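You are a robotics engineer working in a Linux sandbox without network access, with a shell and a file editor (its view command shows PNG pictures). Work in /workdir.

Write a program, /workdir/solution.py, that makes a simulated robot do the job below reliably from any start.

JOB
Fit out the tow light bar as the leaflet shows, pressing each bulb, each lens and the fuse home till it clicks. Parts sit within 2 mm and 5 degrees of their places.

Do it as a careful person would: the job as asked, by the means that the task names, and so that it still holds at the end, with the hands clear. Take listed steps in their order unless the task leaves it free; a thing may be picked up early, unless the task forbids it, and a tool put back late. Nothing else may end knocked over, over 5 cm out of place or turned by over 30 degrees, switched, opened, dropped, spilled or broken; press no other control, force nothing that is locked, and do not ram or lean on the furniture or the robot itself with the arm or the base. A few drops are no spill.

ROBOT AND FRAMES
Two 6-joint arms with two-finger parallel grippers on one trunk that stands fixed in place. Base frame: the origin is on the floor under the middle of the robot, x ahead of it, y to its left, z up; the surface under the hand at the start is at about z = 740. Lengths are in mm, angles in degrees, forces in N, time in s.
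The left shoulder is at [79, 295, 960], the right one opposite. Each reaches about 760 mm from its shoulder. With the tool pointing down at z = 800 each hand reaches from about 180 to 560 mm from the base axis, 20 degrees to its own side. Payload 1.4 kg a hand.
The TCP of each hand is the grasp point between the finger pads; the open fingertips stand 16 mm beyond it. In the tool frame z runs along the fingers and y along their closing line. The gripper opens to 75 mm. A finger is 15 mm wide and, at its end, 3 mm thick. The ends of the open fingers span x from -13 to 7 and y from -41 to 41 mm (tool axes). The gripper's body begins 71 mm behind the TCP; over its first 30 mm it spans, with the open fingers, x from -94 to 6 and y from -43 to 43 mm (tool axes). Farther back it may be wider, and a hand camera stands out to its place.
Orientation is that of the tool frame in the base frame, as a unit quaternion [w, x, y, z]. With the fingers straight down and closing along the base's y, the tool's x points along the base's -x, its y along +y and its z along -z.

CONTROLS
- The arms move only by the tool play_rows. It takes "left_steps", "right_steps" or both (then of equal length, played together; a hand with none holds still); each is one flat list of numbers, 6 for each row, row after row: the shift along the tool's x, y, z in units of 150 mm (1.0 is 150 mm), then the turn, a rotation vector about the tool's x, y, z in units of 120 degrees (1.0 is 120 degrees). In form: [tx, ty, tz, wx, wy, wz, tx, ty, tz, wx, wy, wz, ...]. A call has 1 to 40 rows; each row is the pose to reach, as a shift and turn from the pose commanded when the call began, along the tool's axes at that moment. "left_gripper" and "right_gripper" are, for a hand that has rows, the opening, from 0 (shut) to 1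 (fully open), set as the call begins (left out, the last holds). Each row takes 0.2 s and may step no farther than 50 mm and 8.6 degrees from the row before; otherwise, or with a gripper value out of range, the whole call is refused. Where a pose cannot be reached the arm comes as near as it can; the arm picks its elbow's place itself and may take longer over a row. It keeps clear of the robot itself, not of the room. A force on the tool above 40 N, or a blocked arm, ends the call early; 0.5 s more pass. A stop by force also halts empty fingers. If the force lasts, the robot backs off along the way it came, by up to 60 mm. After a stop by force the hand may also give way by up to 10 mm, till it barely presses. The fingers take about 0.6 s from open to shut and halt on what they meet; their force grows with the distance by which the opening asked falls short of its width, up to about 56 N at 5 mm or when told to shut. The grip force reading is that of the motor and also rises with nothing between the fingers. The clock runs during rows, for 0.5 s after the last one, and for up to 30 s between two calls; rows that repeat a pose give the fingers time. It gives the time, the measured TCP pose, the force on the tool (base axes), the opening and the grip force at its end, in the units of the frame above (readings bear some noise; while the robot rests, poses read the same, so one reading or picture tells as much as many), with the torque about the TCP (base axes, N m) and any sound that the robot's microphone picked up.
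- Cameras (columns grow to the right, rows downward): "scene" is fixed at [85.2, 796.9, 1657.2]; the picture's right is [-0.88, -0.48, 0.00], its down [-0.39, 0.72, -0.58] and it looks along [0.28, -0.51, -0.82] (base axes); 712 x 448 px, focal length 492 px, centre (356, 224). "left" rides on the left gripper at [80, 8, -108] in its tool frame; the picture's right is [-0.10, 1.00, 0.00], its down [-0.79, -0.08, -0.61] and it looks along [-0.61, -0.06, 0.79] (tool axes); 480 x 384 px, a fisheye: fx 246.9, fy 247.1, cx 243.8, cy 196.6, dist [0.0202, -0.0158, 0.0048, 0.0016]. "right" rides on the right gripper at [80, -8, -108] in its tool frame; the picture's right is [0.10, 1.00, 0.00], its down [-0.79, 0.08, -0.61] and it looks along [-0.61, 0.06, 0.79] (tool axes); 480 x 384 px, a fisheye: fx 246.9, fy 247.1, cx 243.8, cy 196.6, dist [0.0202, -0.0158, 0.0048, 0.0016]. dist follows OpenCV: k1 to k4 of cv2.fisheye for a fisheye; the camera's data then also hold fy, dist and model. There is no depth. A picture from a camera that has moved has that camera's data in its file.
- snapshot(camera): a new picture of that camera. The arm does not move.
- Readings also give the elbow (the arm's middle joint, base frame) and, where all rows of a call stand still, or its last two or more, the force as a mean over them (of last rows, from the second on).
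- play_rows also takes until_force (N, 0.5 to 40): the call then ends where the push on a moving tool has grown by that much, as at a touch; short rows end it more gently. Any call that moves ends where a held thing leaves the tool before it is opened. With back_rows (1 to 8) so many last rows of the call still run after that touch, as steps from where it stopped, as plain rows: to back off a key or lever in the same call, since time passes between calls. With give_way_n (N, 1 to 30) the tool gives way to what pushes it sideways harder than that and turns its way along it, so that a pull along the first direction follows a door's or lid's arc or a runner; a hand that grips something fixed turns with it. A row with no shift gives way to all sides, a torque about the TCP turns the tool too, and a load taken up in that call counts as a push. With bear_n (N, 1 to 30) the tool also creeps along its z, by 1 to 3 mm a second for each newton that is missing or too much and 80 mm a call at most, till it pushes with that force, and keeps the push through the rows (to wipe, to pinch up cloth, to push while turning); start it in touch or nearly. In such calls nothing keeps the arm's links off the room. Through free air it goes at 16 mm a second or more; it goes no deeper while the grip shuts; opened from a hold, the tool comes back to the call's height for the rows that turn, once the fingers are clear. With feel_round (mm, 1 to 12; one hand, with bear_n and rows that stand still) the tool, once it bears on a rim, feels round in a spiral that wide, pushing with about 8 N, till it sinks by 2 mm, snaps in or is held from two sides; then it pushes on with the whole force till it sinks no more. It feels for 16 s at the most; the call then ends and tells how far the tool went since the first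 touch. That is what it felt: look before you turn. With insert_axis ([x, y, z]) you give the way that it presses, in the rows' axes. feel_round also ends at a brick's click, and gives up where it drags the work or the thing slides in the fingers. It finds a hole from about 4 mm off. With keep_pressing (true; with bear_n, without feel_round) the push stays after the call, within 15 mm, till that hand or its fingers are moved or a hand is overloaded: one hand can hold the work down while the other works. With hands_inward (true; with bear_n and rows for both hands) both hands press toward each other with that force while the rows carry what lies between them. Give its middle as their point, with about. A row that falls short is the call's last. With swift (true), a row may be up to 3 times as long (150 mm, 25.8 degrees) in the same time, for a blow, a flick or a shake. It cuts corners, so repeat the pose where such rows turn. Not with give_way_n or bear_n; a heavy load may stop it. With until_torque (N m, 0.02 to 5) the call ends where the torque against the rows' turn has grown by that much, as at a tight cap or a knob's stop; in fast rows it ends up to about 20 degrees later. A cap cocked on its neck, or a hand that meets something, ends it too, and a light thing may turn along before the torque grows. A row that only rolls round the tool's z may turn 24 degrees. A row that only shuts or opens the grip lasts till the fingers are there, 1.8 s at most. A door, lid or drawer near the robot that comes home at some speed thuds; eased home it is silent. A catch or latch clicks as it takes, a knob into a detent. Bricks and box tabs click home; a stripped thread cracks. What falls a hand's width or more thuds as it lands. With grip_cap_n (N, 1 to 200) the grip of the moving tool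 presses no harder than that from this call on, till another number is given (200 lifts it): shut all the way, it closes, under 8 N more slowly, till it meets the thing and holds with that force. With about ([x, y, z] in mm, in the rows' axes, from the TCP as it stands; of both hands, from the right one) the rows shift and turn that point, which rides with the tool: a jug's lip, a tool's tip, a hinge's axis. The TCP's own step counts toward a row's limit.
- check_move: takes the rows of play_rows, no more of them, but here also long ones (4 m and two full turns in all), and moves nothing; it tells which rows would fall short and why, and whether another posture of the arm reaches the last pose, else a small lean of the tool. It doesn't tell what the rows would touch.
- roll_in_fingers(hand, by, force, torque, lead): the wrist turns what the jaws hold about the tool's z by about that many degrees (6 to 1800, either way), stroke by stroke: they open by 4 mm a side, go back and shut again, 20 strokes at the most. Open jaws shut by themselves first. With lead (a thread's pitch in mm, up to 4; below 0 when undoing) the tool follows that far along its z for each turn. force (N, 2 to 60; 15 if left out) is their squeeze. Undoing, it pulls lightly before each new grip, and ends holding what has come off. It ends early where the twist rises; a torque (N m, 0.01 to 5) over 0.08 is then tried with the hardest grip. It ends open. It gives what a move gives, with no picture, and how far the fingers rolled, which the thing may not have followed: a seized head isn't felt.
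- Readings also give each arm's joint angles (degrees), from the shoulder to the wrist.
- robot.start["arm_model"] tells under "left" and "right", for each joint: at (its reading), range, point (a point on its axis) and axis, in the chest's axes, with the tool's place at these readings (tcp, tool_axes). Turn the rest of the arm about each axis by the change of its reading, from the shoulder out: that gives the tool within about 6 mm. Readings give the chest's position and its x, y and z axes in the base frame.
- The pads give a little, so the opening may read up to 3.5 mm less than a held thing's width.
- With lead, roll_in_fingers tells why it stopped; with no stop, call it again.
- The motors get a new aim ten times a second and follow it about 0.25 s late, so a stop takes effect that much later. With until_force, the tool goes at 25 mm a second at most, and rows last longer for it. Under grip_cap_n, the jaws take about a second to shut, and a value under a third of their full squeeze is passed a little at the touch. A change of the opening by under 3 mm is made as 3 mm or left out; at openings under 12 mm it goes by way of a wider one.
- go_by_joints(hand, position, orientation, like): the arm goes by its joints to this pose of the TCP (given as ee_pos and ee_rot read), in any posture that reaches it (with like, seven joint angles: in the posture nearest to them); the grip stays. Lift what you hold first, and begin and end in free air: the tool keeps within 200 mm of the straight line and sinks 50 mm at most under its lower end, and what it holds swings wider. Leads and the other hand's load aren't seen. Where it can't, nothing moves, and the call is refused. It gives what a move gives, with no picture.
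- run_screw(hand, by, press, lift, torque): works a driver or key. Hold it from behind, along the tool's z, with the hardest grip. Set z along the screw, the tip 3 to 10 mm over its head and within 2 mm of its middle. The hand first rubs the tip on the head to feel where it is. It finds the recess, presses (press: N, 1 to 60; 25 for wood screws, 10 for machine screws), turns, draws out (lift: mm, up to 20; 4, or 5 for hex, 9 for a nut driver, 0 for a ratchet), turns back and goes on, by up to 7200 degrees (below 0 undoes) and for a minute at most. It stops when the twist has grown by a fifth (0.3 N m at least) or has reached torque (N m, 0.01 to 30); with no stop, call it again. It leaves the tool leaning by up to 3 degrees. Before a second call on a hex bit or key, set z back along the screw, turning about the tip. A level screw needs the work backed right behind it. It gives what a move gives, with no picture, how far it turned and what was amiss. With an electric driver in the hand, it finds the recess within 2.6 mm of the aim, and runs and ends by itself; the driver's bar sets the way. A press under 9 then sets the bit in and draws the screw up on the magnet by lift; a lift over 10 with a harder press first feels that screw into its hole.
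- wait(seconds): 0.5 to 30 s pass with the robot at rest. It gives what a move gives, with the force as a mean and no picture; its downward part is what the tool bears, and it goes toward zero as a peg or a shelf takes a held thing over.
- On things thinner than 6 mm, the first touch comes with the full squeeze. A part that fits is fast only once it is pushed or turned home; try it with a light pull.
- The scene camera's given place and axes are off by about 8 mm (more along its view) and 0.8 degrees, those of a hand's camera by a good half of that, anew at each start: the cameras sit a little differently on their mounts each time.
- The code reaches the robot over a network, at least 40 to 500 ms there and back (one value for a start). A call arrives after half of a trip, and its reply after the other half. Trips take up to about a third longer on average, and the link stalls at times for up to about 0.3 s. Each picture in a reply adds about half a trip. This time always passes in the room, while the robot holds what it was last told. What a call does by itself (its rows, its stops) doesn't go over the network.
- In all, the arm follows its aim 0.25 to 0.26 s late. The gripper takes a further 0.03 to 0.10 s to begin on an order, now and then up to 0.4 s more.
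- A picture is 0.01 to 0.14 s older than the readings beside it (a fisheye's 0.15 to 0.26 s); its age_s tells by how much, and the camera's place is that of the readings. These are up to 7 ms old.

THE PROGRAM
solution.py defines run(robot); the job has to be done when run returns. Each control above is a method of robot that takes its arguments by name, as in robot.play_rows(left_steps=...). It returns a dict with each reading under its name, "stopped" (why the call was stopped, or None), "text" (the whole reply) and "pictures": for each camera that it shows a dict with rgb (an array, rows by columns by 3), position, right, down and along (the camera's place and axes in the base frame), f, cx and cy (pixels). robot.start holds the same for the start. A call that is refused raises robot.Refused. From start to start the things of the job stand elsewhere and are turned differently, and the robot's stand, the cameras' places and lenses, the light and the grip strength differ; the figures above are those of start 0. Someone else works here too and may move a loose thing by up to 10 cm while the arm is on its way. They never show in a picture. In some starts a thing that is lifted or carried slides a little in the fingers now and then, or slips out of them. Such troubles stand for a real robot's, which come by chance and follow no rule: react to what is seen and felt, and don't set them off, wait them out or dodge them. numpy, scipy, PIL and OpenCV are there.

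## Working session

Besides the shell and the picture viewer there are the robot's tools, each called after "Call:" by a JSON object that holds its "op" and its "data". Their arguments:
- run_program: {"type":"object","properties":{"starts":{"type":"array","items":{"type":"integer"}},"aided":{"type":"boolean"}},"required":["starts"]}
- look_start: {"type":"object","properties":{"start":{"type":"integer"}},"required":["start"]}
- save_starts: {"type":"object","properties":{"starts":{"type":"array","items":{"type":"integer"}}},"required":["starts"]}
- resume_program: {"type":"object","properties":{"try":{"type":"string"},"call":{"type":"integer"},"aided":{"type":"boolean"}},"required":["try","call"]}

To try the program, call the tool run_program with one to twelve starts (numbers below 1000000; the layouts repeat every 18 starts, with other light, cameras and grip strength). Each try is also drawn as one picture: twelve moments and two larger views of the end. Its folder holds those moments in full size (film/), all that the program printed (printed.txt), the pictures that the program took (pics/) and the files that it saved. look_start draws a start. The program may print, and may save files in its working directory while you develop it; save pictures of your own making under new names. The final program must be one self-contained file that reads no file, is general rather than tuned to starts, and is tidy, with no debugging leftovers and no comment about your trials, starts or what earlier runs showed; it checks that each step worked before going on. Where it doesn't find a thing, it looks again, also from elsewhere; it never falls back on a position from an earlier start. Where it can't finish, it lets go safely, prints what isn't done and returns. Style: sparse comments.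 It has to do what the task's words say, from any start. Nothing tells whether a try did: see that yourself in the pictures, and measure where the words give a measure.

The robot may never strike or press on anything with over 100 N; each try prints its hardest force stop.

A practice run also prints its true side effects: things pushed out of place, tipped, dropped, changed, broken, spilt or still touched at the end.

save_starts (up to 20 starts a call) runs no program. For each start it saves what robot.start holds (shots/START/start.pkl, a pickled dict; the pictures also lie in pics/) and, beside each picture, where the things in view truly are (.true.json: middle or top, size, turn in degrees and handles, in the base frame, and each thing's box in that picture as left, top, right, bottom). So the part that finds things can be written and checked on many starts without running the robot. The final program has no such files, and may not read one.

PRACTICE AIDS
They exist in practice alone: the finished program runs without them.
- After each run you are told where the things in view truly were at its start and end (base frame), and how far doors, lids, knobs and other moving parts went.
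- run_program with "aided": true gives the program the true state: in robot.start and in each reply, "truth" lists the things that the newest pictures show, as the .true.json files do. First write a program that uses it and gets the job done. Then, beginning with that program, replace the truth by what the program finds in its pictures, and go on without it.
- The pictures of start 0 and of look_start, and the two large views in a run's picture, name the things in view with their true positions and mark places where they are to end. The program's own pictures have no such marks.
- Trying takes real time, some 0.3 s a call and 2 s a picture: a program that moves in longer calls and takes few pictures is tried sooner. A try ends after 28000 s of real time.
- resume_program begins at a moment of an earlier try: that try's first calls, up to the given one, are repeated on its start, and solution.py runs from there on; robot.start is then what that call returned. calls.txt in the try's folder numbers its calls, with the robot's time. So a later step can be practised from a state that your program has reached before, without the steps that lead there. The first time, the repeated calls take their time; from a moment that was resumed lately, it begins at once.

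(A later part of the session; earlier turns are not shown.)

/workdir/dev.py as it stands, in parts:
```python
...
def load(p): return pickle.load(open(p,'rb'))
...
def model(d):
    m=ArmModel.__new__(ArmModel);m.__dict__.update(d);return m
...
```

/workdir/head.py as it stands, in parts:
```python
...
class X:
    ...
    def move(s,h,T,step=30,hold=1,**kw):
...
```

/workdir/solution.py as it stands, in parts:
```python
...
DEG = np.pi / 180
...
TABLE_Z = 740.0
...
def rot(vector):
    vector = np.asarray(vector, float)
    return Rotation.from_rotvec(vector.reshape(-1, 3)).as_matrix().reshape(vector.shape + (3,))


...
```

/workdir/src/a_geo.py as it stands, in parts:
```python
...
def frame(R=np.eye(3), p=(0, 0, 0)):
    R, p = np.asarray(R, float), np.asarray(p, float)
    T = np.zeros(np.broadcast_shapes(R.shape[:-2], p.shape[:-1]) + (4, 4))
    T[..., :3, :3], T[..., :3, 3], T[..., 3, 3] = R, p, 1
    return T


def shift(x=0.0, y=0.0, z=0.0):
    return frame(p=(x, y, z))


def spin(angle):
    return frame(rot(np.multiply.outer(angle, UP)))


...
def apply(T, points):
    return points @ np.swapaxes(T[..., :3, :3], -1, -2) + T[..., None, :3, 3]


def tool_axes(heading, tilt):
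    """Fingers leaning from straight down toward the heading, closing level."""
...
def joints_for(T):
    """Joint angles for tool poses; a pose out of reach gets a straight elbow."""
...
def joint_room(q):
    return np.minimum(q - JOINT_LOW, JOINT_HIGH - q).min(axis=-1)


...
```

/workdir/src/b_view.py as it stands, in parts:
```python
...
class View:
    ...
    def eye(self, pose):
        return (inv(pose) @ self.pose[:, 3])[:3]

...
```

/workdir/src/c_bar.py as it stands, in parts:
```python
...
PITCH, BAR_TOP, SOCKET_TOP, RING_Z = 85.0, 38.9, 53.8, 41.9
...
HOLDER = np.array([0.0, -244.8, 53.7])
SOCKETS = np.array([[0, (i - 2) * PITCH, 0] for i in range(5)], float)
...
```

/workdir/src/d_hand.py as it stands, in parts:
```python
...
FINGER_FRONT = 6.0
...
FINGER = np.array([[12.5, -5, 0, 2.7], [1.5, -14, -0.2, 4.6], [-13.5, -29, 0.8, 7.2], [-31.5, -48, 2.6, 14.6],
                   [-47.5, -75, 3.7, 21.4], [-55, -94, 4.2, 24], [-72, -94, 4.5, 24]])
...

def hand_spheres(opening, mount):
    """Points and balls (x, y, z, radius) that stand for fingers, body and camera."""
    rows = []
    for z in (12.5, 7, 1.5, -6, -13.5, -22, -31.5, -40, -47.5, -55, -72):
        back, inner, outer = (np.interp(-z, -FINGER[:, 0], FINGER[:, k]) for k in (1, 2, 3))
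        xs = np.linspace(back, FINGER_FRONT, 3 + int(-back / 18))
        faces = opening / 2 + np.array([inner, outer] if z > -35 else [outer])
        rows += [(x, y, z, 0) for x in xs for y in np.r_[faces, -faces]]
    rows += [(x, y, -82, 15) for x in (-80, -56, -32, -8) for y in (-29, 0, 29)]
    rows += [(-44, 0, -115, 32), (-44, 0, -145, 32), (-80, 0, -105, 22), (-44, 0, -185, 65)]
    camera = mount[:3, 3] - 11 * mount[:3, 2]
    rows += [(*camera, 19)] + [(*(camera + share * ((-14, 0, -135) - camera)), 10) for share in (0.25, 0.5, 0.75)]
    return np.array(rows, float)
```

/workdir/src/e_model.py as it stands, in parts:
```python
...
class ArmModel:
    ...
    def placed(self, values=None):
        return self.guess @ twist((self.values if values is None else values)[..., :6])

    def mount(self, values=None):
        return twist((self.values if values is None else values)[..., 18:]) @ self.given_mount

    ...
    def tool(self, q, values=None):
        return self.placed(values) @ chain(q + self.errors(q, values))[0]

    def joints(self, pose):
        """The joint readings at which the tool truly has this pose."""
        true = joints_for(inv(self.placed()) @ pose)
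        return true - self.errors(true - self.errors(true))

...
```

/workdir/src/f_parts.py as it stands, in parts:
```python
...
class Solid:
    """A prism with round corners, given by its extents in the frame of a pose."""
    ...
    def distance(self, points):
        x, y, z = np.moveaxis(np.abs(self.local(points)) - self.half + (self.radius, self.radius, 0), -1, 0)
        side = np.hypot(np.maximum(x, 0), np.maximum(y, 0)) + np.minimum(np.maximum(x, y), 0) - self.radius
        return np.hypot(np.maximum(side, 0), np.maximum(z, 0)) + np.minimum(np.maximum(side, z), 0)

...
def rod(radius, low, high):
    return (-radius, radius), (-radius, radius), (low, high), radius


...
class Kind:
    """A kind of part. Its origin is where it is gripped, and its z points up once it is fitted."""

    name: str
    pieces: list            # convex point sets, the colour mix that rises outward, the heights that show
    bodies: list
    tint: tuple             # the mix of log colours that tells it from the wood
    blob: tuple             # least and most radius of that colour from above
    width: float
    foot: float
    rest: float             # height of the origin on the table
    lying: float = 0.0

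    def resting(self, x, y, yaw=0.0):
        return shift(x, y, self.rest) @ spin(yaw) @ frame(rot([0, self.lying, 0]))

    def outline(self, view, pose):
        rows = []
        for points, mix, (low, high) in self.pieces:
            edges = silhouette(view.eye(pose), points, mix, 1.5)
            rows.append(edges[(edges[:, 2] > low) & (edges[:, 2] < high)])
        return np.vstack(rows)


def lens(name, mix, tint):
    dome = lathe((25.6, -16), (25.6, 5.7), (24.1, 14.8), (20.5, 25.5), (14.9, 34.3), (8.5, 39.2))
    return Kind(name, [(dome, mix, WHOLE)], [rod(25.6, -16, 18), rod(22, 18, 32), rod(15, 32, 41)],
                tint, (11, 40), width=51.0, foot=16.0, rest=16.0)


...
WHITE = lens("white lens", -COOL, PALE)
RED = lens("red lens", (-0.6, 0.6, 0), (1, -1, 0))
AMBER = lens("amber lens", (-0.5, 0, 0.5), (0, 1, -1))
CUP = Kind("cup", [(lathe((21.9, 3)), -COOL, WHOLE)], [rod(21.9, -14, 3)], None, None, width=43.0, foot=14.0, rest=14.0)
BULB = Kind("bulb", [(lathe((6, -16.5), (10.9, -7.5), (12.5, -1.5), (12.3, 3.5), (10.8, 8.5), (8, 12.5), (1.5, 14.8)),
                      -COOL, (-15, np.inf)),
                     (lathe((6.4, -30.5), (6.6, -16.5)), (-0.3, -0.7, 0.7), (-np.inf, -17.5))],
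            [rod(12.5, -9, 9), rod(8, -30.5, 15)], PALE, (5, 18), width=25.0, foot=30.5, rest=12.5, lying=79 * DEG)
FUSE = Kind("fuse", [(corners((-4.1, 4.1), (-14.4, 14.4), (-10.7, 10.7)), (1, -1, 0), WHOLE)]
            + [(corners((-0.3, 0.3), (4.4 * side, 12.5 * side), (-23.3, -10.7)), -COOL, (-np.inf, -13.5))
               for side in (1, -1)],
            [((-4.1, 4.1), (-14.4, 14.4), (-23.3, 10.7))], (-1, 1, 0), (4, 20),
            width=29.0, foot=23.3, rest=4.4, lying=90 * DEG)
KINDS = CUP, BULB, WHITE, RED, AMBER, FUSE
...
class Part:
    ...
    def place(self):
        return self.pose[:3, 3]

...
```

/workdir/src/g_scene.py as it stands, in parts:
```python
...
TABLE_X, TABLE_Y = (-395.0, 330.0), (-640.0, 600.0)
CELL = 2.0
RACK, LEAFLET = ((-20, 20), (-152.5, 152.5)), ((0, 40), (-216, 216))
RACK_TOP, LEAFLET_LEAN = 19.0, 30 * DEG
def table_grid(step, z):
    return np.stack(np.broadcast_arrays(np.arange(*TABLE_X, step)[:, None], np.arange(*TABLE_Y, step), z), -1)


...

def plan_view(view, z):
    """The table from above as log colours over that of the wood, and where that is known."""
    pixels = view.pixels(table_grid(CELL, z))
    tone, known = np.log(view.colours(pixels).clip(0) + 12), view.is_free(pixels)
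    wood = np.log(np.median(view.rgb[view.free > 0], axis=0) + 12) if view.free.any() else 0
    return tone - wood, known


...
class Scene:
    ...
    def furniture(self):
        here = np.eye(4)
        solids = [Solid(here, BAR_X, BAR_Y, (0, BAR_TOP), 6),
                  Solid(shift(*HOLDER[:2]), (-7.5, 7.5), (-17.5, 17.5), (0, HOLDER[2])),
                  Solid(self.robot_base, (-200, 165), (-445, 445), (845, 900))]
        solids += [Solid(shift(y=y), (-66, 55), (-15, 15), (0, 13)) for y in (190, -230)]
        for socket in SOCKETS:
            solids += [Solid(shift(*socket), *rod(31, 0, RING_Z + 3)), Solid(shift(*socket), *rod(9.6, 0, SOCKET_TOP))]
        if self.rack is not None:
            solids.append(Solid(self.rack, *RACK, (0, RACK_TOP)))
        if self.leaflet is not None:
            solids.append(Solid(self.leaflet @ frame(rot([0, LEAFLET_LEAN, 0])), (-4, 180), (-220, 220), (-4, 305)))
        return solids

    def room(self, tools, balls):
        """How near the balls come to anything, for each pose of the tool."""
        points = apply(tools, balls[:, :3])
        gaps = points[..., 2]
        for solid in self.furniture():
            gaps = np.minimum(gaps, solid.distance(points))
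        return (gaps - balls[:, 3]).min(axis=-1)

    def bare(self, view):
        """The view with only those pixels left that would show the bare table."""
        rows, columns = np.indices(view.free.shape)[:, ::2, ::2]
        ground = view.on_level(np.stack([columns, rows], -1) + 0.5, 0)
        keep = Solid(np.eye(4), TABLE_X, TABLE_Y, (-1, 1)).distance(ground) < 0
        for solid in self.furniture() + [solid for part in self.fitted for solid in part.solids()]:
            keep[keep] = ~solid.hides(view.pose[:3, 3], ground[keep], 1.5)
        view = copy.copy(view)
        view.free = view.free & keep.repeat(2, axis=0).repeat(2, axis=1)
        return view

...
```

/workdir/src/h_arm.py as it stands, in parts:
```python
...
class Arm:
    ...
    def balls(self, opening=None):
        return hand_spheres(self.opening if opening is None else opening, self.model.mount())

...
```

```bash
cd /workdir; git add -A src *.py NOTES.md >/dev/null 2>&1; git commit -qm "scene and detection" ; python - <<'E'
s=open('/workdir/src/f_parts.py').read()
s=s.replace('''    width: float
    foot: float
    rest: float             # height of the origin on the table
    lying: float = 0.0
''','''    width: float
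    foot: float             # how far its lower end is under the origin
    rest: float             # height of the origin on the table
    pad: tuple              # where the origin sits between the fingers
    squeeze: float
    lean: float = 20 * DEG  # the tool's best angle to its axis
    lying: float = 0.0
    spins: int = 24
''')
s=s.replace("width=51.0, foot=16.0, rest=16.0)","width=51.0, foot=16.0, rest=16.0, pad=(0, 0, 7), squeeze=30)")
s=s.replace("None, None, width=43.0, foot=14.0, rest=14.0)","None, None,\n           width=43.0, foot=14.0, rest=14.0, pad=(0, 0, 8), squeeze=15)")
s=s.replace("PALE, (5, 18), width=25.0, foot=30.5, rest=12.5, lying=79 * DEG)","PALE, (5, 18),\n            width=25.0, foot=30.5, rest=12.5, pad=(-1, 0, 5), squeeze=25, lean=45 * DEG, lying=79 * DEG)")
s=s.replace("rest=4.4, lying=90 * DEG)","rest=4.4, pad=(-2, 0, 11), squeeze=35, lean=55 * DEG, lying=90 * DEG, spins=2)")
open('/workdir/src/f_parts.py','w').write(s)
s=open('/workdir/src/g_scene.py').read()
a=s.index('    def room(self');b=s.index('    def bare(')
s=s[:a]+'''    def obstacles(self, but=None):
        return self.furniture() + [solid for part in self.loose + self.fitted if part is not but for solid in part.solids()]

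'''+s[b:]
s=s.replace('''def plan_view(''','''def room(tools, balls, solids):
    """How near the balls come to anything, for each pose of the tool."""
    points = apply(tools, balls[:, :3])
    gaps = np.minimum((points[..., 2] - balls[:, 3]).min(axis=-1) * 3, 60)
    for solid in solids:
        near = solid.distance(tools[..., :3, 3] - 100 * tools[..., :3, 2]) < 200
        gaps[near] = np.minimum(gaps[near], (solid.distance(points[near]) - balls[:, 3]).min(axis=-1))
    return gaps


def plan_view(''')
s=s.replace("(845, 900))]","(845, 905))]\n        solids += [Solid(self.robot_base @ shift(60, y), *rod(55, 900, 1000)) for y in (-295, 295)]")
open('/workdir/src/g_scene.py','w').write(s)
E
cat > src/j_plan.py <<'E'


# ---------------------------------------------------------------- planning

LEANS = np.arange(-40, 71, 5) * DEG
HOVER, FINGER_GAP = 70.0, 5.0


@dataclass(eq=False)
class Slot:
    """A place on the bar, with the heights of a part's foot where it enters and where it is home."""

    kind: Kind
    place: np.ndarray
    mouth: float
    home: float
    name: str

    @property
    def pose(self):
        return shift(*self.place[:2], self.home + self.kind.foot)


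@dataclass
class Move:
    cost: float
    arm: Arm = None
    part: Part = None
    held: np.ndarray = None     # the part in the tool's frame
    turn: np.ndarray = None     # how it is taken, round its own axis
    goal: np.ndarray = None
    slot: Slot = None


def holds(kind):
    return frame(np.swapaxes(tool_axes(0.0, LEANS), -1, -2), kind.pad)


def strain(arm, kind, tools, solids):
    """How awkward it is to bring the open hand straight down to each of these poses."""
    cost = np.full(tools.shape[:-2], np.inf)
    able = (tools[..., 2, 2] < -0.25) & (np.abs(tools[..., 2, 1]) < 0.6)
    able[able] = joint_room(joints_for(inv(arm.model.placed()) @ tools[able])) > -4 * DEG
    if not able.any():
        return cost
    tools = tools[able]
    q = arm.model.joints(np.array([tools, shift(z=HOVER) @ tools]))
    limit = joint_room(q).min(axis=0) / DEG
    gap = np.full(len(tools), 60.0)
    for rise in (0, 10, 25, 45, HOVER):
        clear = (gap > -1) & (limit > 3)
        gap[clear] = np.minimum(gap[clear], room(shift(z=rise) @ tools[clear], arm.balls(kind.width + 2 * FINGER_GAP), solids))
    cost[able] = np.where((gap > -1) & (limit > 3), ((9 - gap).clip(0) / 2.5) ** 2 + ((14 - limit).clip(0) / 5) ** 2
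                          + (q[0, :, 4] / (30 * DEG)) ** 2 + (q[0, :, 5] / (90 * DEG)) ** 2 + (tools[:, 2, 1] / 0.3) ** 2, np.inf)
    return cost


class Planner:
    """Chooses the next move: a part to its slot, or to a spot from which that can be done."""

    EASY, DETOUR = 9.0, 7.0

    def __init__(self, arms, scene, random):
        self.arms, self.scene, self.random = arms, scene, random

    def stations(self, kind, pose, solids, doubt=0.0):
        """For each arm and lean, the least cost of a grip at this pose and its turn round the part's axis."""
        turns = spin(np.linspace(0, 2 * np.pi, kind.spins, endpoint=False))
        tools = pose @ turns @ inv(holds(kind))[:, None]
        solids = [solid for solid in solids if solid.distance(pose[:3, 3]) < 280]
        costs = np.array([strain(arm, kind, tools, solids) for arm in self.arms])
        costs += doubt * self.random.random(costs.shape)
        return costs.min(axis=-1), turns[costs.argmin(axis=-1)]

    def join(self, part, take, put, goal, slot=None, extra=0.0):
        costs = take[0] + put[0] + extra
        if slot or not part.kind.lying:
            costs = costs + ((LEANS - part.kind.lean) / (30 * DEG)) ** 2
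        arm, lean = best = np.unravel_index(np.argmin(costs), costs.shape)
        return Move(costs[best], self.arms[arm], part, holds(part.kind)[lean], take[1][best], goal @ put[1][best], slot)

    def spots(self, kind, solids):
        """Free places on the table, nearest first to where both arms reach."""
        points = table_grid(20.0, kind.rest).reshape(-1, 3)
        points = points[(points[:, 0] > TABLE_X[0] + 70) & (np.abs(points[:, 1]) < 520)]
        gap = np.min([solid.distance(points) for solid in solids], axis=0)
        middle = apply(self.scene.robot_base, np.array([[330, 0, TABLE_Z]]))
        worth = np.minimum(gap, 90) - 0.12 * norm(points - middle, axis=1) - 999 * (gap < kind.width / 2 + 25)
        for _ in range(7):
            best = points[np.argmax(worth)]
            worth[norm(points - best, axis=1) < 90] = -np.inf
            yield from (kind.resting(*best[:2], yaw) for yaw in np.arange(0, 360, 30 if kind.lying else 360) * DEG)

    def next_move(self, slots):
        kind, solids = slots[0].kind, self.scene.obstacles()
        puts = [self.stations(kind, slot.pose, solids) for slot in slots]

        def fitting(part, take):
            return min((self.join(part, take, put, slot.pose, slot, 3 * part.failures) for slot, put in zip(slots, puts)),
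                       key=lambda move: move.cost)

        takes = {part: self.stations(kind, part.pose, self.scene.obstacles(but=part), 4 * part.failures)
                 for part in self.scene.loose if part.kind is kind}
        moves = [Move(np.inf)] + [fitting(part, take) for part, take in takes.items()]
        if takes and min(move.cost for move in moves) > self.EASY:
            for spot in self.spots(kind, solids):
                there = self.stations(kind, spot, solids)
                onward = fitting(Part(kind, spot), there).cost + self.DETOUR
                moves += [self.join(part, take, there, spot, None, onward + 3 * part.failures) for part, take in takes.items()]
        return min(moves, key=lambda move: move.cost)


def leaflet_steps():
    def at_sockets(kind, numbers, mouth, home):
        return [Slot(kind, SOCKETS[n], mouth, home, f"{kind.name} {n + 1}") for n in numbers]

    return [at_sockets(CUP, range(5), SOCKET_TOP, 40.0), at_sockets(BULB, range(5), SOCKET_TOP, 43.0),
            at_sockets(WHITE, [2], 57.0, 41.0), at_sockets(RED, [1, 3], 57.0, 41.0), at_sockets(AMBER, [0, 4], 57.0, 41.0),
            [Slot(FUSE, HOLDER, HOLDER[2], 41.5, "fuse")]]
E
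cat > t16.py <<'E'
from dev import *
M=load('maps.pkl');K={k.name:k for k in KINDS}
def setup(r):
    N=load(f'runs/{r}/notes.pkl');rack,leaf,base,parts=M[r];arms=[]
    for side in('left','right'):
        a=Arm.__new__(Arm);a.side=side;a.model=model(N['models'][side]);arms.append(a)
    sc=Scene(base);sc.rack,sc.leaflet=rack,leaf;sc.loose=[Part(K[n],P,b) for n,P,b in parts]
    return arms,sc
if __name__=='__main__':
  for r in M:
    if sys.argv[1:] and r.split('start')[1] not in sys.argv[1:]: continue
    arms,sc=setup(r);pl=Planner(arms,sc,np.random.default_rng(0));out=[];t=time.time()
    for slots in leaflet_steps():
        for n in range(14):
            if not slots: break
            m=pl.next_move(slots)
            if not np.isfinite(m.cost): out.append(f'STUCK {slots[0].kind.name} {[p.place.round() for p in sc.loose if p.kind is slots[0].kind]}');break
            lean=np.arctan2(m.held[2,0],-m.held[2,2])/DEG
            out.append(f"{m.part.kind.name[0]}{m.arm.side[0].upper()}{'' if m.slot else '>'}{m.cost:.0f}/{lean:.0f}"+(f'@{m.part.place[:2].round()}' if m.cost>18 else ''))
            m.part.pose=m.goal if m.slot else m.part.kind.resting(*m.goal[:2,3],np.arctan2(m.goal[1,2],m.goal[0,2]) if m.part.kind.lying else 0)
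            if m.slot: slots.remove(m.slot);sc.loose.remove(m.part);sc.fitted.append(m.part)
    print(r,round(time.time()-t),' '.join(out))
E
python t16.py
```

```text
014_start0 12 cL5/10 cL5/15 cR8/35 cL25/50@[  80. -205.] STUCK cup [array([166., 324.,  14.])] bL0/60 bL11/-30 STUCK bulb [array([ -74., -157.,   12.]), array([-68., -77.,  12.]), array([-65.,  44.,  13.])] wR>9/20 wL2/15 rL2/10 rL3/20 aL2/10 aR4/30 fR10/70
015_start1 12 cL4/0 cL4/0 cL4/5 cL5/5 cL5/15 bL1/65 bL2/65 bL8/70 bL24/-30@[  3. 253.] STUCK bulb [array([ 61., -73.,  12.])] wL4/35 rL1/0 rL2/5 aL4/30 aL6/50 STUCK fuse [array([  41., -357.,    4.])]
015_start2 11 cL4/5 cR5/10 cL5/10 cR6/15 cL8/30 bR1/65 bR1/65 bL2/70 STUCK bulb [array([-111.,  -11.,   12.]), array([ 59., -32.,  12.])] wR3/25 rL3/20 rR3/25 aL2/5 aR2/10 STUCK fuse [array([  88., -160.,    4.])]
015_start4 12 cL5/10 cL6/15 cR6/20 cR7/25 cR11/50 bL1/65 bL4/50 bR19/70@[-72.   4.] STUCK bulb [array([-71., -72.,  12.]), array([-80., 199.,  12.])] wR3/15 rR2/5 rL3/20 aR2/5 aL2/10 fR7/70
015_start5 14 cL4/5 cR5/10 cR5/15 cL6/20 cL9/25 bL12/-35 bR13/-35 STUCK bulb [array([-80., 104.,  12.]), array([-260.,  267.,   12.]), array([ 52., -61.,  13.])] wR3/20 rL2/15 rR3/20 aL2/5 aR2/10 STUCK fuse [array([  75., -142.,    4.])]
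015_start6 8 cL5/15 cR5/15 cL7/25 cR7/25 cL8/30 bL1/65 bL1/70 bL1/70 bL2/65 STUCK bulb [array([62., 11., 12.])] wL4/35 rL4/25 rR4/35 aR2/15 aL3/20 fR17/70
015_start8 8 cL5/10 cL7/20 cR7/25 cL8/35 cR>13/40 cL6/15 bL1/70 STUCK bulb [array([ -72., -109.,   12.]), array([ 83., 167.,  12.]), array([ -36., -354.,   12.]), array([ 57., -38.,  12.])] wL4/30 rL2/15 rL3/25 aL2/10 aR3/25 STUCK fuse [array([-231., -158.,    4.])]
015_start9 11 cL5/0 cL5/10 cR6/20 cL8/30 cR9/40 bL1/65 bR2/70 bR>12/-40 bL2/65 STUCK bulb [array([-175.,   53.,   12.]), array([-63., -35.,  12.])] wR4/40 rL3/20 rR4/30 aL2/10 aR3/20 fL17/70
015_start10 9 cL4/5 cR5/15 cL6/20 cL9/40 cR9/40 bL1/65 bL2/70 bL2/65 bL2/65 STUCK bulb [array([-112., -294.,   12.])] wL4/30 rL2/10 rR4/25 aL2/5 aR2/15 fR9/70bash: git: command not found
```

```bash
cd /workdir; sed -i 's/^LEANS = np.arange(-40, 71, 5) \* DEG/LEANS = np.arange(-145, 146, 5) * DEG/' src/j_plan.py; python t16.py
```

```text
014_start0 20 cL5/10 cL5/15 cR8/35 cL25/50@[  80. -205.] STUCK cup [array([166., 324.,  14.])] bL0/60 bL>10/-50 bR2/70 bL>24/110@[ -74. -157.] bL1/65 STUCK bulb [array([-68., -77.,  12.]), array([-65.,  44.,  13.])] wR>9/20 wL2/15 rL2/10 rL3/20 aL2/10 aR4/30 fR10/70
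015_start1 14 cL4/0 cL4/0 cL4/5 cL5/5 cL5/15 bL1/65 bL2/65 bL3/75 bL>23/85@[ 61. -73.] bL1/65 bL24/-30@[  3. 253.] wL4/35 rL1/0 rL2/5 aL4/30 aL6/50 STUCK fuse [array([  41., -357.,    4.])]
015_start2 14 cL4/5 cR5/10 cL5/10 cR6/15 cL8/30 bR1/65 bR1/65 bL2/70 STUCK bulb [array([-111.,  -11.,   12.]), array([ 59., -32.,  12.])] wR3/25 rL3/20 rR3/25 aL2/5 aR2/10 STUCK fuse [array([  88., -160.,    4.])]
015_start4 19 cL5/10 cL6/15 cR6/20 cR7/25 cR11/50 bL1/65 bL4/50 bR19/70@[-72.   4.] bR>20/-85@[-71. -72.] bL1/65 STUCK bulb [array([-80., 199.,  12.])] wR3/15 rR2/5 rR3/25 aR2/5 aL2/10 fR7/70
015_start5 19 cL4/5 cR5/10 cR5/15 cL6/20 cL9/25 bL>9/-65 bR1/70 bL>10/-95 bL2/70 bR>13/-35 bL2/65 STUCK bulb [array([-80., 104.,  12.]), array([ 52., -61.,  13.])] wR3/20 rL2/15 rR3/20 aL2/5 aR2/10 STUCK fuse [array([  75., -142.,    4.])]
015_start6 8 cL5/15 cR5/15 cL7/25 cR7/25 cL8/30 bL1/65 bL1/70 bL1/70 bL2/65 STUCK bulb [array([62., 11., 12.])] wL4/35 rL4/25 rR4/35 aR2/15 aL3/20 fR>14/90 fR7/65
015_start8 11 cL5/10 cL7/20 cR7/25 cL8/35 cR>13/40 cL6/15 bL1/70 bR>8/85 bR1/65 STUCK bulb [array([ -72., -109.,   12.]), array([ 83., 167.,  12.]), array([ 57., -38.,  12.])] wL4/30 rL2/15 rL3/25 aL2/10 aR3/25 fL>15/-90 fR8/70
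015_start9 15 cL5/0 cL5/10 cR6/20 cL8/30 cR9/40 bL1/65 bR2/70 bL>8/-80 bR1/65 bR>9/-60 bL1/65 STUCK bulb [array([-63., -35.,  12.])] wR4/40 rL3/20 rR4/30 aL2/10 aR3/20 fL>15/-90 fR7/70
015_start10 10 cL4/5 cR5/15 cL6/20 cL9/40 cR9/40 bL1/65 bL2/70 bR2/75 bL2/65 bR>8/80 bR1/65 wL4/30 rL2/10 rR4/25 aL2/5 aR2/15 fR9/70
```

```bash
cd /workdir; python - <<'E'
s=open('/workdir/src/d_hand.py').read()
a=s.index('def hand_spheres')
s=s[:a]+'''def finger_points():
    """Points on the shut fingers, and the side that each opens to."""
    rows = []
    for z in (12.5, 7, 1.5, -6, -13.5, -22, -31.5, -40, -47.5, -55, -72):
        back, inner, outer = (np.interp(-z, -FINGER[:, 0], FINGER[:, k]) for k in (1, 2, 3))
        for x, side in itertools.product(np.linspace(back, FINGER_FRONT, 3 + int(-back / 18)), (1, -1)):
            rows += [(x, side * y, z, side) for y in ((inner, outer) if z > -35 else (outer,))]
    return np.array(rows)


FINGER_POINTS = finger_points()


def hand_balls(opening, mount):
    """Balls (x, y, z, radius) that stand for the fingers, the body and the camera."""
    camera = mount[:3, 3] - 11 * mount[:3, 2]
    body = [(x, y, -82, 15) for x in (-80, -56, -32, -8) for y in (-29, 0, 29)]
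    body += [(-44, 0, -115, 32), (-44, 0, -145, 32), (-80, 0, -105, 22), (-44, 0, -185, 65), (*camera, 17)]
    body += [(*(camera + share * ((-14, 0, -135) - camera)), 10) for share in (0.25, 0.5, 0.75)]
    spread = np.outer(np.r_[FINGER_POINTS[:, 3], np.zeros(len(body))], (0, 0.5, 0, 0))
    return np.vstack([FINGER_POINTS * (1, 1, 1, 0), body]) + np.multiply.outer(opening, spread)
'''
open('/workdir/src/d_hand.py','w').write(s)
s=open('/workdir/src/h_arm.py').read().replace('hand_spheres','hand_balls');open('/workdir/src/h_arm.py','w').write(s)
s=open('/workdir/src/g_scene.py').read()
a=s.index('def room(');b=s.index('def plan_view(')
s=s[:a]+'''def room(tools, balls, solids):
    """How near the balls come to any solid, for each pose of the tool."""
    points = apply(tools, balls[..., :3])
    radii = np.broadcast_to(balls[..., 3], points.shape[:-1])
    gaps = np.full(len(points), 60.0)
    for solid in solids:
        near = solid.distance(tools[:, :3, 3] - 100 * tools[:, :3, 2]) < 200
        gaps[near] = np.minimum(gaps[near], (solid.distance(points[near]) - radii[near]).min(axis=-1))
    return gaps


'''+s[b:]
s=s.replace("CELL = 2.0\n","TABLE = Solid(np.eye(4), TABLE_X, TABLE_Y, (-50, 0))\nCELL = 2.0\n")
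s=s.replace("keep = Solid(np.eye(4), TABLE_X, TABLE_Y, (-1, 1)).distance(ground) < 0","keep = TABLE.distance(ground) < 0.1")
open('/workdir/src/g_scene.py','w').write(s)
s=open('/workdir/src/f_parts.py').read()
s=s.replace("    spins: int = 24\n","    spins: int = 24\n    pinches: tuple = ()\n")
open('/workdir/src/f_parts.py','w').write(s)
E
cat > src/j_plan.py <<'E'


# ---------------------------------------------------------------- planning

HOVER, FINGER_GAP = 70.0, 5.0


@dataclass(eq=False)
class Slot:
    """A place on the bar, with the heights of a part's foot where it enters and where it is home."""

    kind: Kind
    place: np.ndarray
    mouth: float
    home: float
    name: str

    @property
    def pose(self):
        return shift(*self.place[:2], self.home + self.kind.foot)


def leaflet_steps():
    def at_sockets(kind, numbers, mouth, home):
        return [Slot(kind, SOCKETS[n], mouth, home, f"{kind.name} {n + 1}") for n in numbers]

    return [at_sockets(CUP, range(5), SOCKET_TOP, 40.0), at_sockets(BULB, range(5), SOCKET_TOP, 43.0),
            at_sockets(WHITE, [2], 57.0, 41.0), at_sockets(RED, [1, 3], 57.0, 41.0), at_sockets(AMBER, [0, 4], 57.0, 41.0),
            [Slot(FUSE, HOLDER, HOLDER[2], 41.5, "fuse")]]


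@dataclass
class Move:
    cost: float
    arm: Arm = None
    part: Part = None
    grip: np.ndarray = None     # the tool in the part's frame
    opening: float = 0.0
    goal: np.ndarray = None
    slot: Slot = None


LEANS = np.arange(-40, 77, 4) * DEG


def true_grips(kind):
    """Grips square to the part's axis, by lean and by turn round that axis."""
    leaning = frame(tool_axes(0.0, LEANS)) @ shift(*-np.array(kind.pad))
    return spin(np.linspace(0, 2 * np.pi, kind.spins, endpoint=False)) @ leaning[:, None]


# Pinches that will do to move a part across the table: the middle of the pinch along the part's axis, its width,
# how much a skew widens it, the headings and side slopes that are allowed, and how far short the fingers may stay.
PINCHES = {
    CUP: [(0, 43, 0, range(0, 180, 15), [0], (0, 7, 12))],
    BULB: [(0, 25, 0, range(-45, 46, 15), range(-30, 31, 15), (-4, 0, 4)), (-8, 46, 0, (75, 90, 105), [0], (-4, 0, 4))],
    FUSE: [(0, 29, 21, (-24, -12, 0, 12, 24), [0], (-5, 0, 5)), (-6.3, 34, 29, (78, 90, 102), [0], (-7, 7))],
}


def rough_grips(kind):
    """Grips on a part as it lies, their openings and their costs."""
    rest, rows = kind.resting(0, 0), []
    for along, width, breadth, headings, slopes, shorts in PINCHES.get(kind, [(0, 51, 0, range(0, 180, 15), [0], (0, 8))]):
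        for heading, flip, slope, short in itertools.product(headings, (0, 180), slopes, shorts):
            skew = (heading - np.median(headings)) * DEG * bool(kind.lying)
            place = shift(*(rest @ (0, 0, along, 1))[:3]) @ spin((heading + flip) * DEG) @ shift(x=-short)
            for tilt in range(-44, 53, 8):
                tool = place @ frame(rot([slope * DEG, 0, 0]) @ tool_axes(0.0, tilt * DEG)) @ shift(*-np.array(kind.pad))
                opening = width + breadth * abs(np.sin(skew)) + 2 * FINGER_GAP
                lowest = apply(tool, FINGER_POINTS[:, :3] + np.outer(FINGER_POINTS[:, 3], (0, opening / 2, 0)))[:, 2].min()
                cost = 2 * bool(along) + (skew / 0.5) ** 2 + (short / 5) ** 2
                rows.append((inv(rest) @ shift(z=np.clip(2 - lowest, 0, 4)) @ tool, opening, cost))
    return [np.array(column) for column in zip(*rows)]


def strain(arm, tools, openings, solids):
    """How awkward it is to bring the open hand straight down to each of these poses."""
    cost = np.full(tools.shape[:-2], np.inf)
    able = (tools[..., 2, 2] < -0.2) & (np.abs(tools[..., 2, 1]) < 0.6)
    able[able] = joint_room(joints_for(inv(arm.model.placed()) @ tools[able])) > -5 * DEG
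    if not able.any():
        return cost
    tools, balls = tools[able], arm.balls(np.broadcast_to(openings, able.shape)[able])
    q = arm.model.joints(np.array([tools, shift(z=HOVER) @ tools]))
    limit = joint_room(q).min(axis=0) / DEG
    heights = apply(tools, balls[..., :3])[..., 2] - balls[..., 3]
    gap = (heights + 6 * (balls[..., 2] > -20)).min(axis=-1) * (heights.min(axis=-1) > 0.5) - (heights.min(axis=-1) <= 0.5)
    for rise in (0, 10, 25, 45, HOVER):
        clear = (gap > -1) & (limit > 2)
        gap[clear] = np.minimum(gap[clear], room(shift(z=rise) @ tools[clear], balls[clear], solids))
    cost[able] = np.where((gap > -1) & (limit > 2), ((9 - gap).clip(0) / 2.5) ** 2 + ((14 - limit).clip(0) / 5) ** 2
                          + (q[0, :, 4] / (30 * DEG)) ** 2 + (q[0, :, 5] / (90 * DEG)) ** 2 + (tools[:, 2, 1] / 0.3) ** 2, np.inf)
    return cost


class Planner:
    """Chooses the next move: a part to its slot, or to a spot from which that can be done."""

    DETOUR = 8.0

    def __init__(self, arms, scene, random):
        self.arms, self.scene, self.random = arms, scene, random
        self.rough = {kind: rough_grips(kind) for kind in KINDS}

    def strains(self, part, grips, openings):
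        """The cost of each grip on a part, for each arm; after failures the choice is left partly to chance."""
        solids = [solid for solid in self.scene.obstacles(but=part) if solid.distance(part.place) < 280]
        costs = np.array([strain(arm, part.pose @ grips, openings, solids) for arm in self.arms])
        return costs + part.failures * (2 + 4 * self.random.random(costs.shape))

    def fitting(self, part, slots, puts):
        kind, grips = part.kind, true_grips(part.kind)
        opening = kind.width + 2 * FINGER_GAP
        takes = self.strains(part, grips, opening)
        costs = takes.min(axis=-1) + puts.min(axis=-1) + ((LEANS - kind.lean) / (30 * DEG)) ** 2
        slot, arm, lean = best = np.unravel_index(np.argmin(costs), costs.shape)
        take, put = grips[lean, takes[arm, lean].argmin()], grips[lean, puts[best].argmin()]
        return Move(costs[best], self.arms[arm], part, take, opening, slots[slot].pose @ put @ inv(take), slots[slot])

    def spots(self, kind):
        """Free places on the table, near to where both arms reach."""
        points = table_grid(20.0, kind.rest).reshape(-1, 3)
        points = points[(points[:, 0] > TABLE_X[0] + 70) & (np.abs(points[:, 1]) < 520)]
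        gap = np.min([solid.distance(points) for solid in self.scene.obstacles()], axis=0)
        middle = apply(self.scene.robot_base, np.array([[330, 0, TABLE_Z]]))
        worth = np.minimum(gap, 90) - 0.12 * norm(points - middle, axis=1) - 999 * (gap < kind.width / 2 + 25)
        spots = []
        for _ in range(7):
            best = points[np.argmax(worth)]
            worth[norm(points - best, axis=1) < 90] = -np.inf
            spots += [kind.resting(*best[:2], yaw) for yaw in np.arange(0, 360, 30) * DEG]
        return np.array(spots)

    def shifting(self, part, spots, onward):
        grips, openings, costs = self.rough[part.kind]
        takes = self.strains(part, grips, openings) + costs
        solids = self.scene.obstacles(but=part)
        for arm, take in zip(self.arms, takes):
            for n in np.argsort(take)[:8]:
                if np.isfinite(take[n]):
                    costs = take[n] + 0.5 * strain(arm, spots @ grips[n], openings[n], solids) + onward + self.DETOUR
                    yield Move(costs.min(), arm, part, grips[n], openings[n], spots[costs.argmin()])

    def next_move(self, slots):
        kind = slots[0].kind
        parts = [part for part in self.scene.loose if part.kind is kind]
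        puts = np.array([self.strains(Part(kind, slot.pose), true_grips(kind), kind.width + 2 * FINGER_GAP) for slot in slots])
        moves = [Move(np.inf)] + [self.fitting(part, slots, puts) for part in parts]
        if parts and min(move.cost for move in moves) > self.DETOUR + 3:
            spots = self.spots(kind)
            same = 1 if kind.lying else 12
            onward = np.repeat([self.fitting(Part(kind, spot), slots, puts).cost for spot in spots[::same]], same)
            moves += [move for part in parts for move in self.shifting(part, spots, onward)]
        return min(moves, key=lambda move: move.cost)
E
python - <<'E'
s=open('/workdir/t16.py').read()
s=s.replace("lean=np.arctan2(m.held[2,0],-m.held[2,2])/DEG","lean=np.arccos(-(m.part.pose@m.grip)[2,2])/DEG")
s=s.replace("m.goal if m.slot else m.part.kind.resting(*m.goal[:2,3],np.arctan2(m.goal[1,2],m.goal[0,2]) if m.part.kind.lying else 0)","m.goal")
s=s.replace("if m.cost>18","if m.cost>22")
open('/workdir/t16.py','w').write(s)
E
python t16.py
```

```text
014_start0 16 cL5/12 cL6/17 cR8/32 cL11/53 cR>20/44 cL5/12 bL1/15 bL11/47 bL>13/28 bL1/15 bR>13/44 bL1/15 bL>18/28 bL1/11 wR>10/28 wL2/12 rL2/12 rL3/20 aL2/12 aR4/32 fR7/34
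015_start1 13 cL4/0 cL4/1 cL4/4 cL4/4 cL6/17 bL1/15 bL2/15 bL4/7 bL>11/12 bL1/15 bL>15/19 bL1/15 wL4/36 rL1/0 rL2/4 aL3/28 aL5/52 fR>14/28 fL5/34
015_start2 13 cL4/4 cR4/8 cL4/8 cR6/16 cL7/29 bR1/15 bR1/15 bL2/11 bL>14/36 bR1/15 bR>22/31 bR2/27 wR3/24 rL3/20 rR3/28 aL2/4 aR2/8 fR>14/28 fR5/30
015_start4 18 cL4/9 cL6/17 cR6/20 cR7/24 cR12/48 bL1/15 bL4/31 bL>12/20 bR1/15 bL>13/46 bL1/11 bL>13/36 bR1/15 wR2/12 rR2/8 rL2/16 aL2/8 aR2/4 fR6/34
015_start5 19 cL4/4 cR5/8 cR5/12 cL6/20 cL8/24 bL9/47 bL>10/12 bR1/7 bR>11/28 bL1/11 bR>12/12 bL1/15 bR>23/25@[ 52. -61.] bL1/15 wR2/16 rR2/12 rR3/28 aL2/4 aR2/12 fR>18/20 fR5/22
015_start6 9 cR5/13 cL6/16 cL7/25 cR7/24 cL8/32 bL1/15 bL1/11 bL1/11 bL2/15 bR>26/39@[62. 11.] bL1/15 wL4/36 rL3/24 rR4/32 aR2/12 aL3/20 fR>13/4 fR4/30
015_start8 17 cL5/12 cL7/24 cR7/24 cL8/36 cR>13/45 cL5/12 bL1/7 bR>9/4 bR1/15 bL>11/28 bL1/15 bL>15/46 bL1/15 bL>25/28@[ 57. -38.] bL1/15 wL3/28 rL2/12 rL3/24 aL2/12 aR3/28 fL11/18
015_start9 15 cL4/8 cL5/12 cR6/20 cL8/29 cR9/40 bL1/15 bR2/7 bL>9/4 bR1/15 bR>10/20 bL1/15 bL>14/36 bL1/11 wR4/40 rL3/20 rR3/28 aL2/8 aR3/20 fL9/18
015_start10 10 cL4/4 cR6/16 cL6/20 cR8/36 cL8/36 bL1/15 bL2/11 bL2/15 bL2/15 bR>9/4 bR1/15 wL4/32 rL2/8 rR5/28 aL2/8 aR2/16 fR7/18
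```

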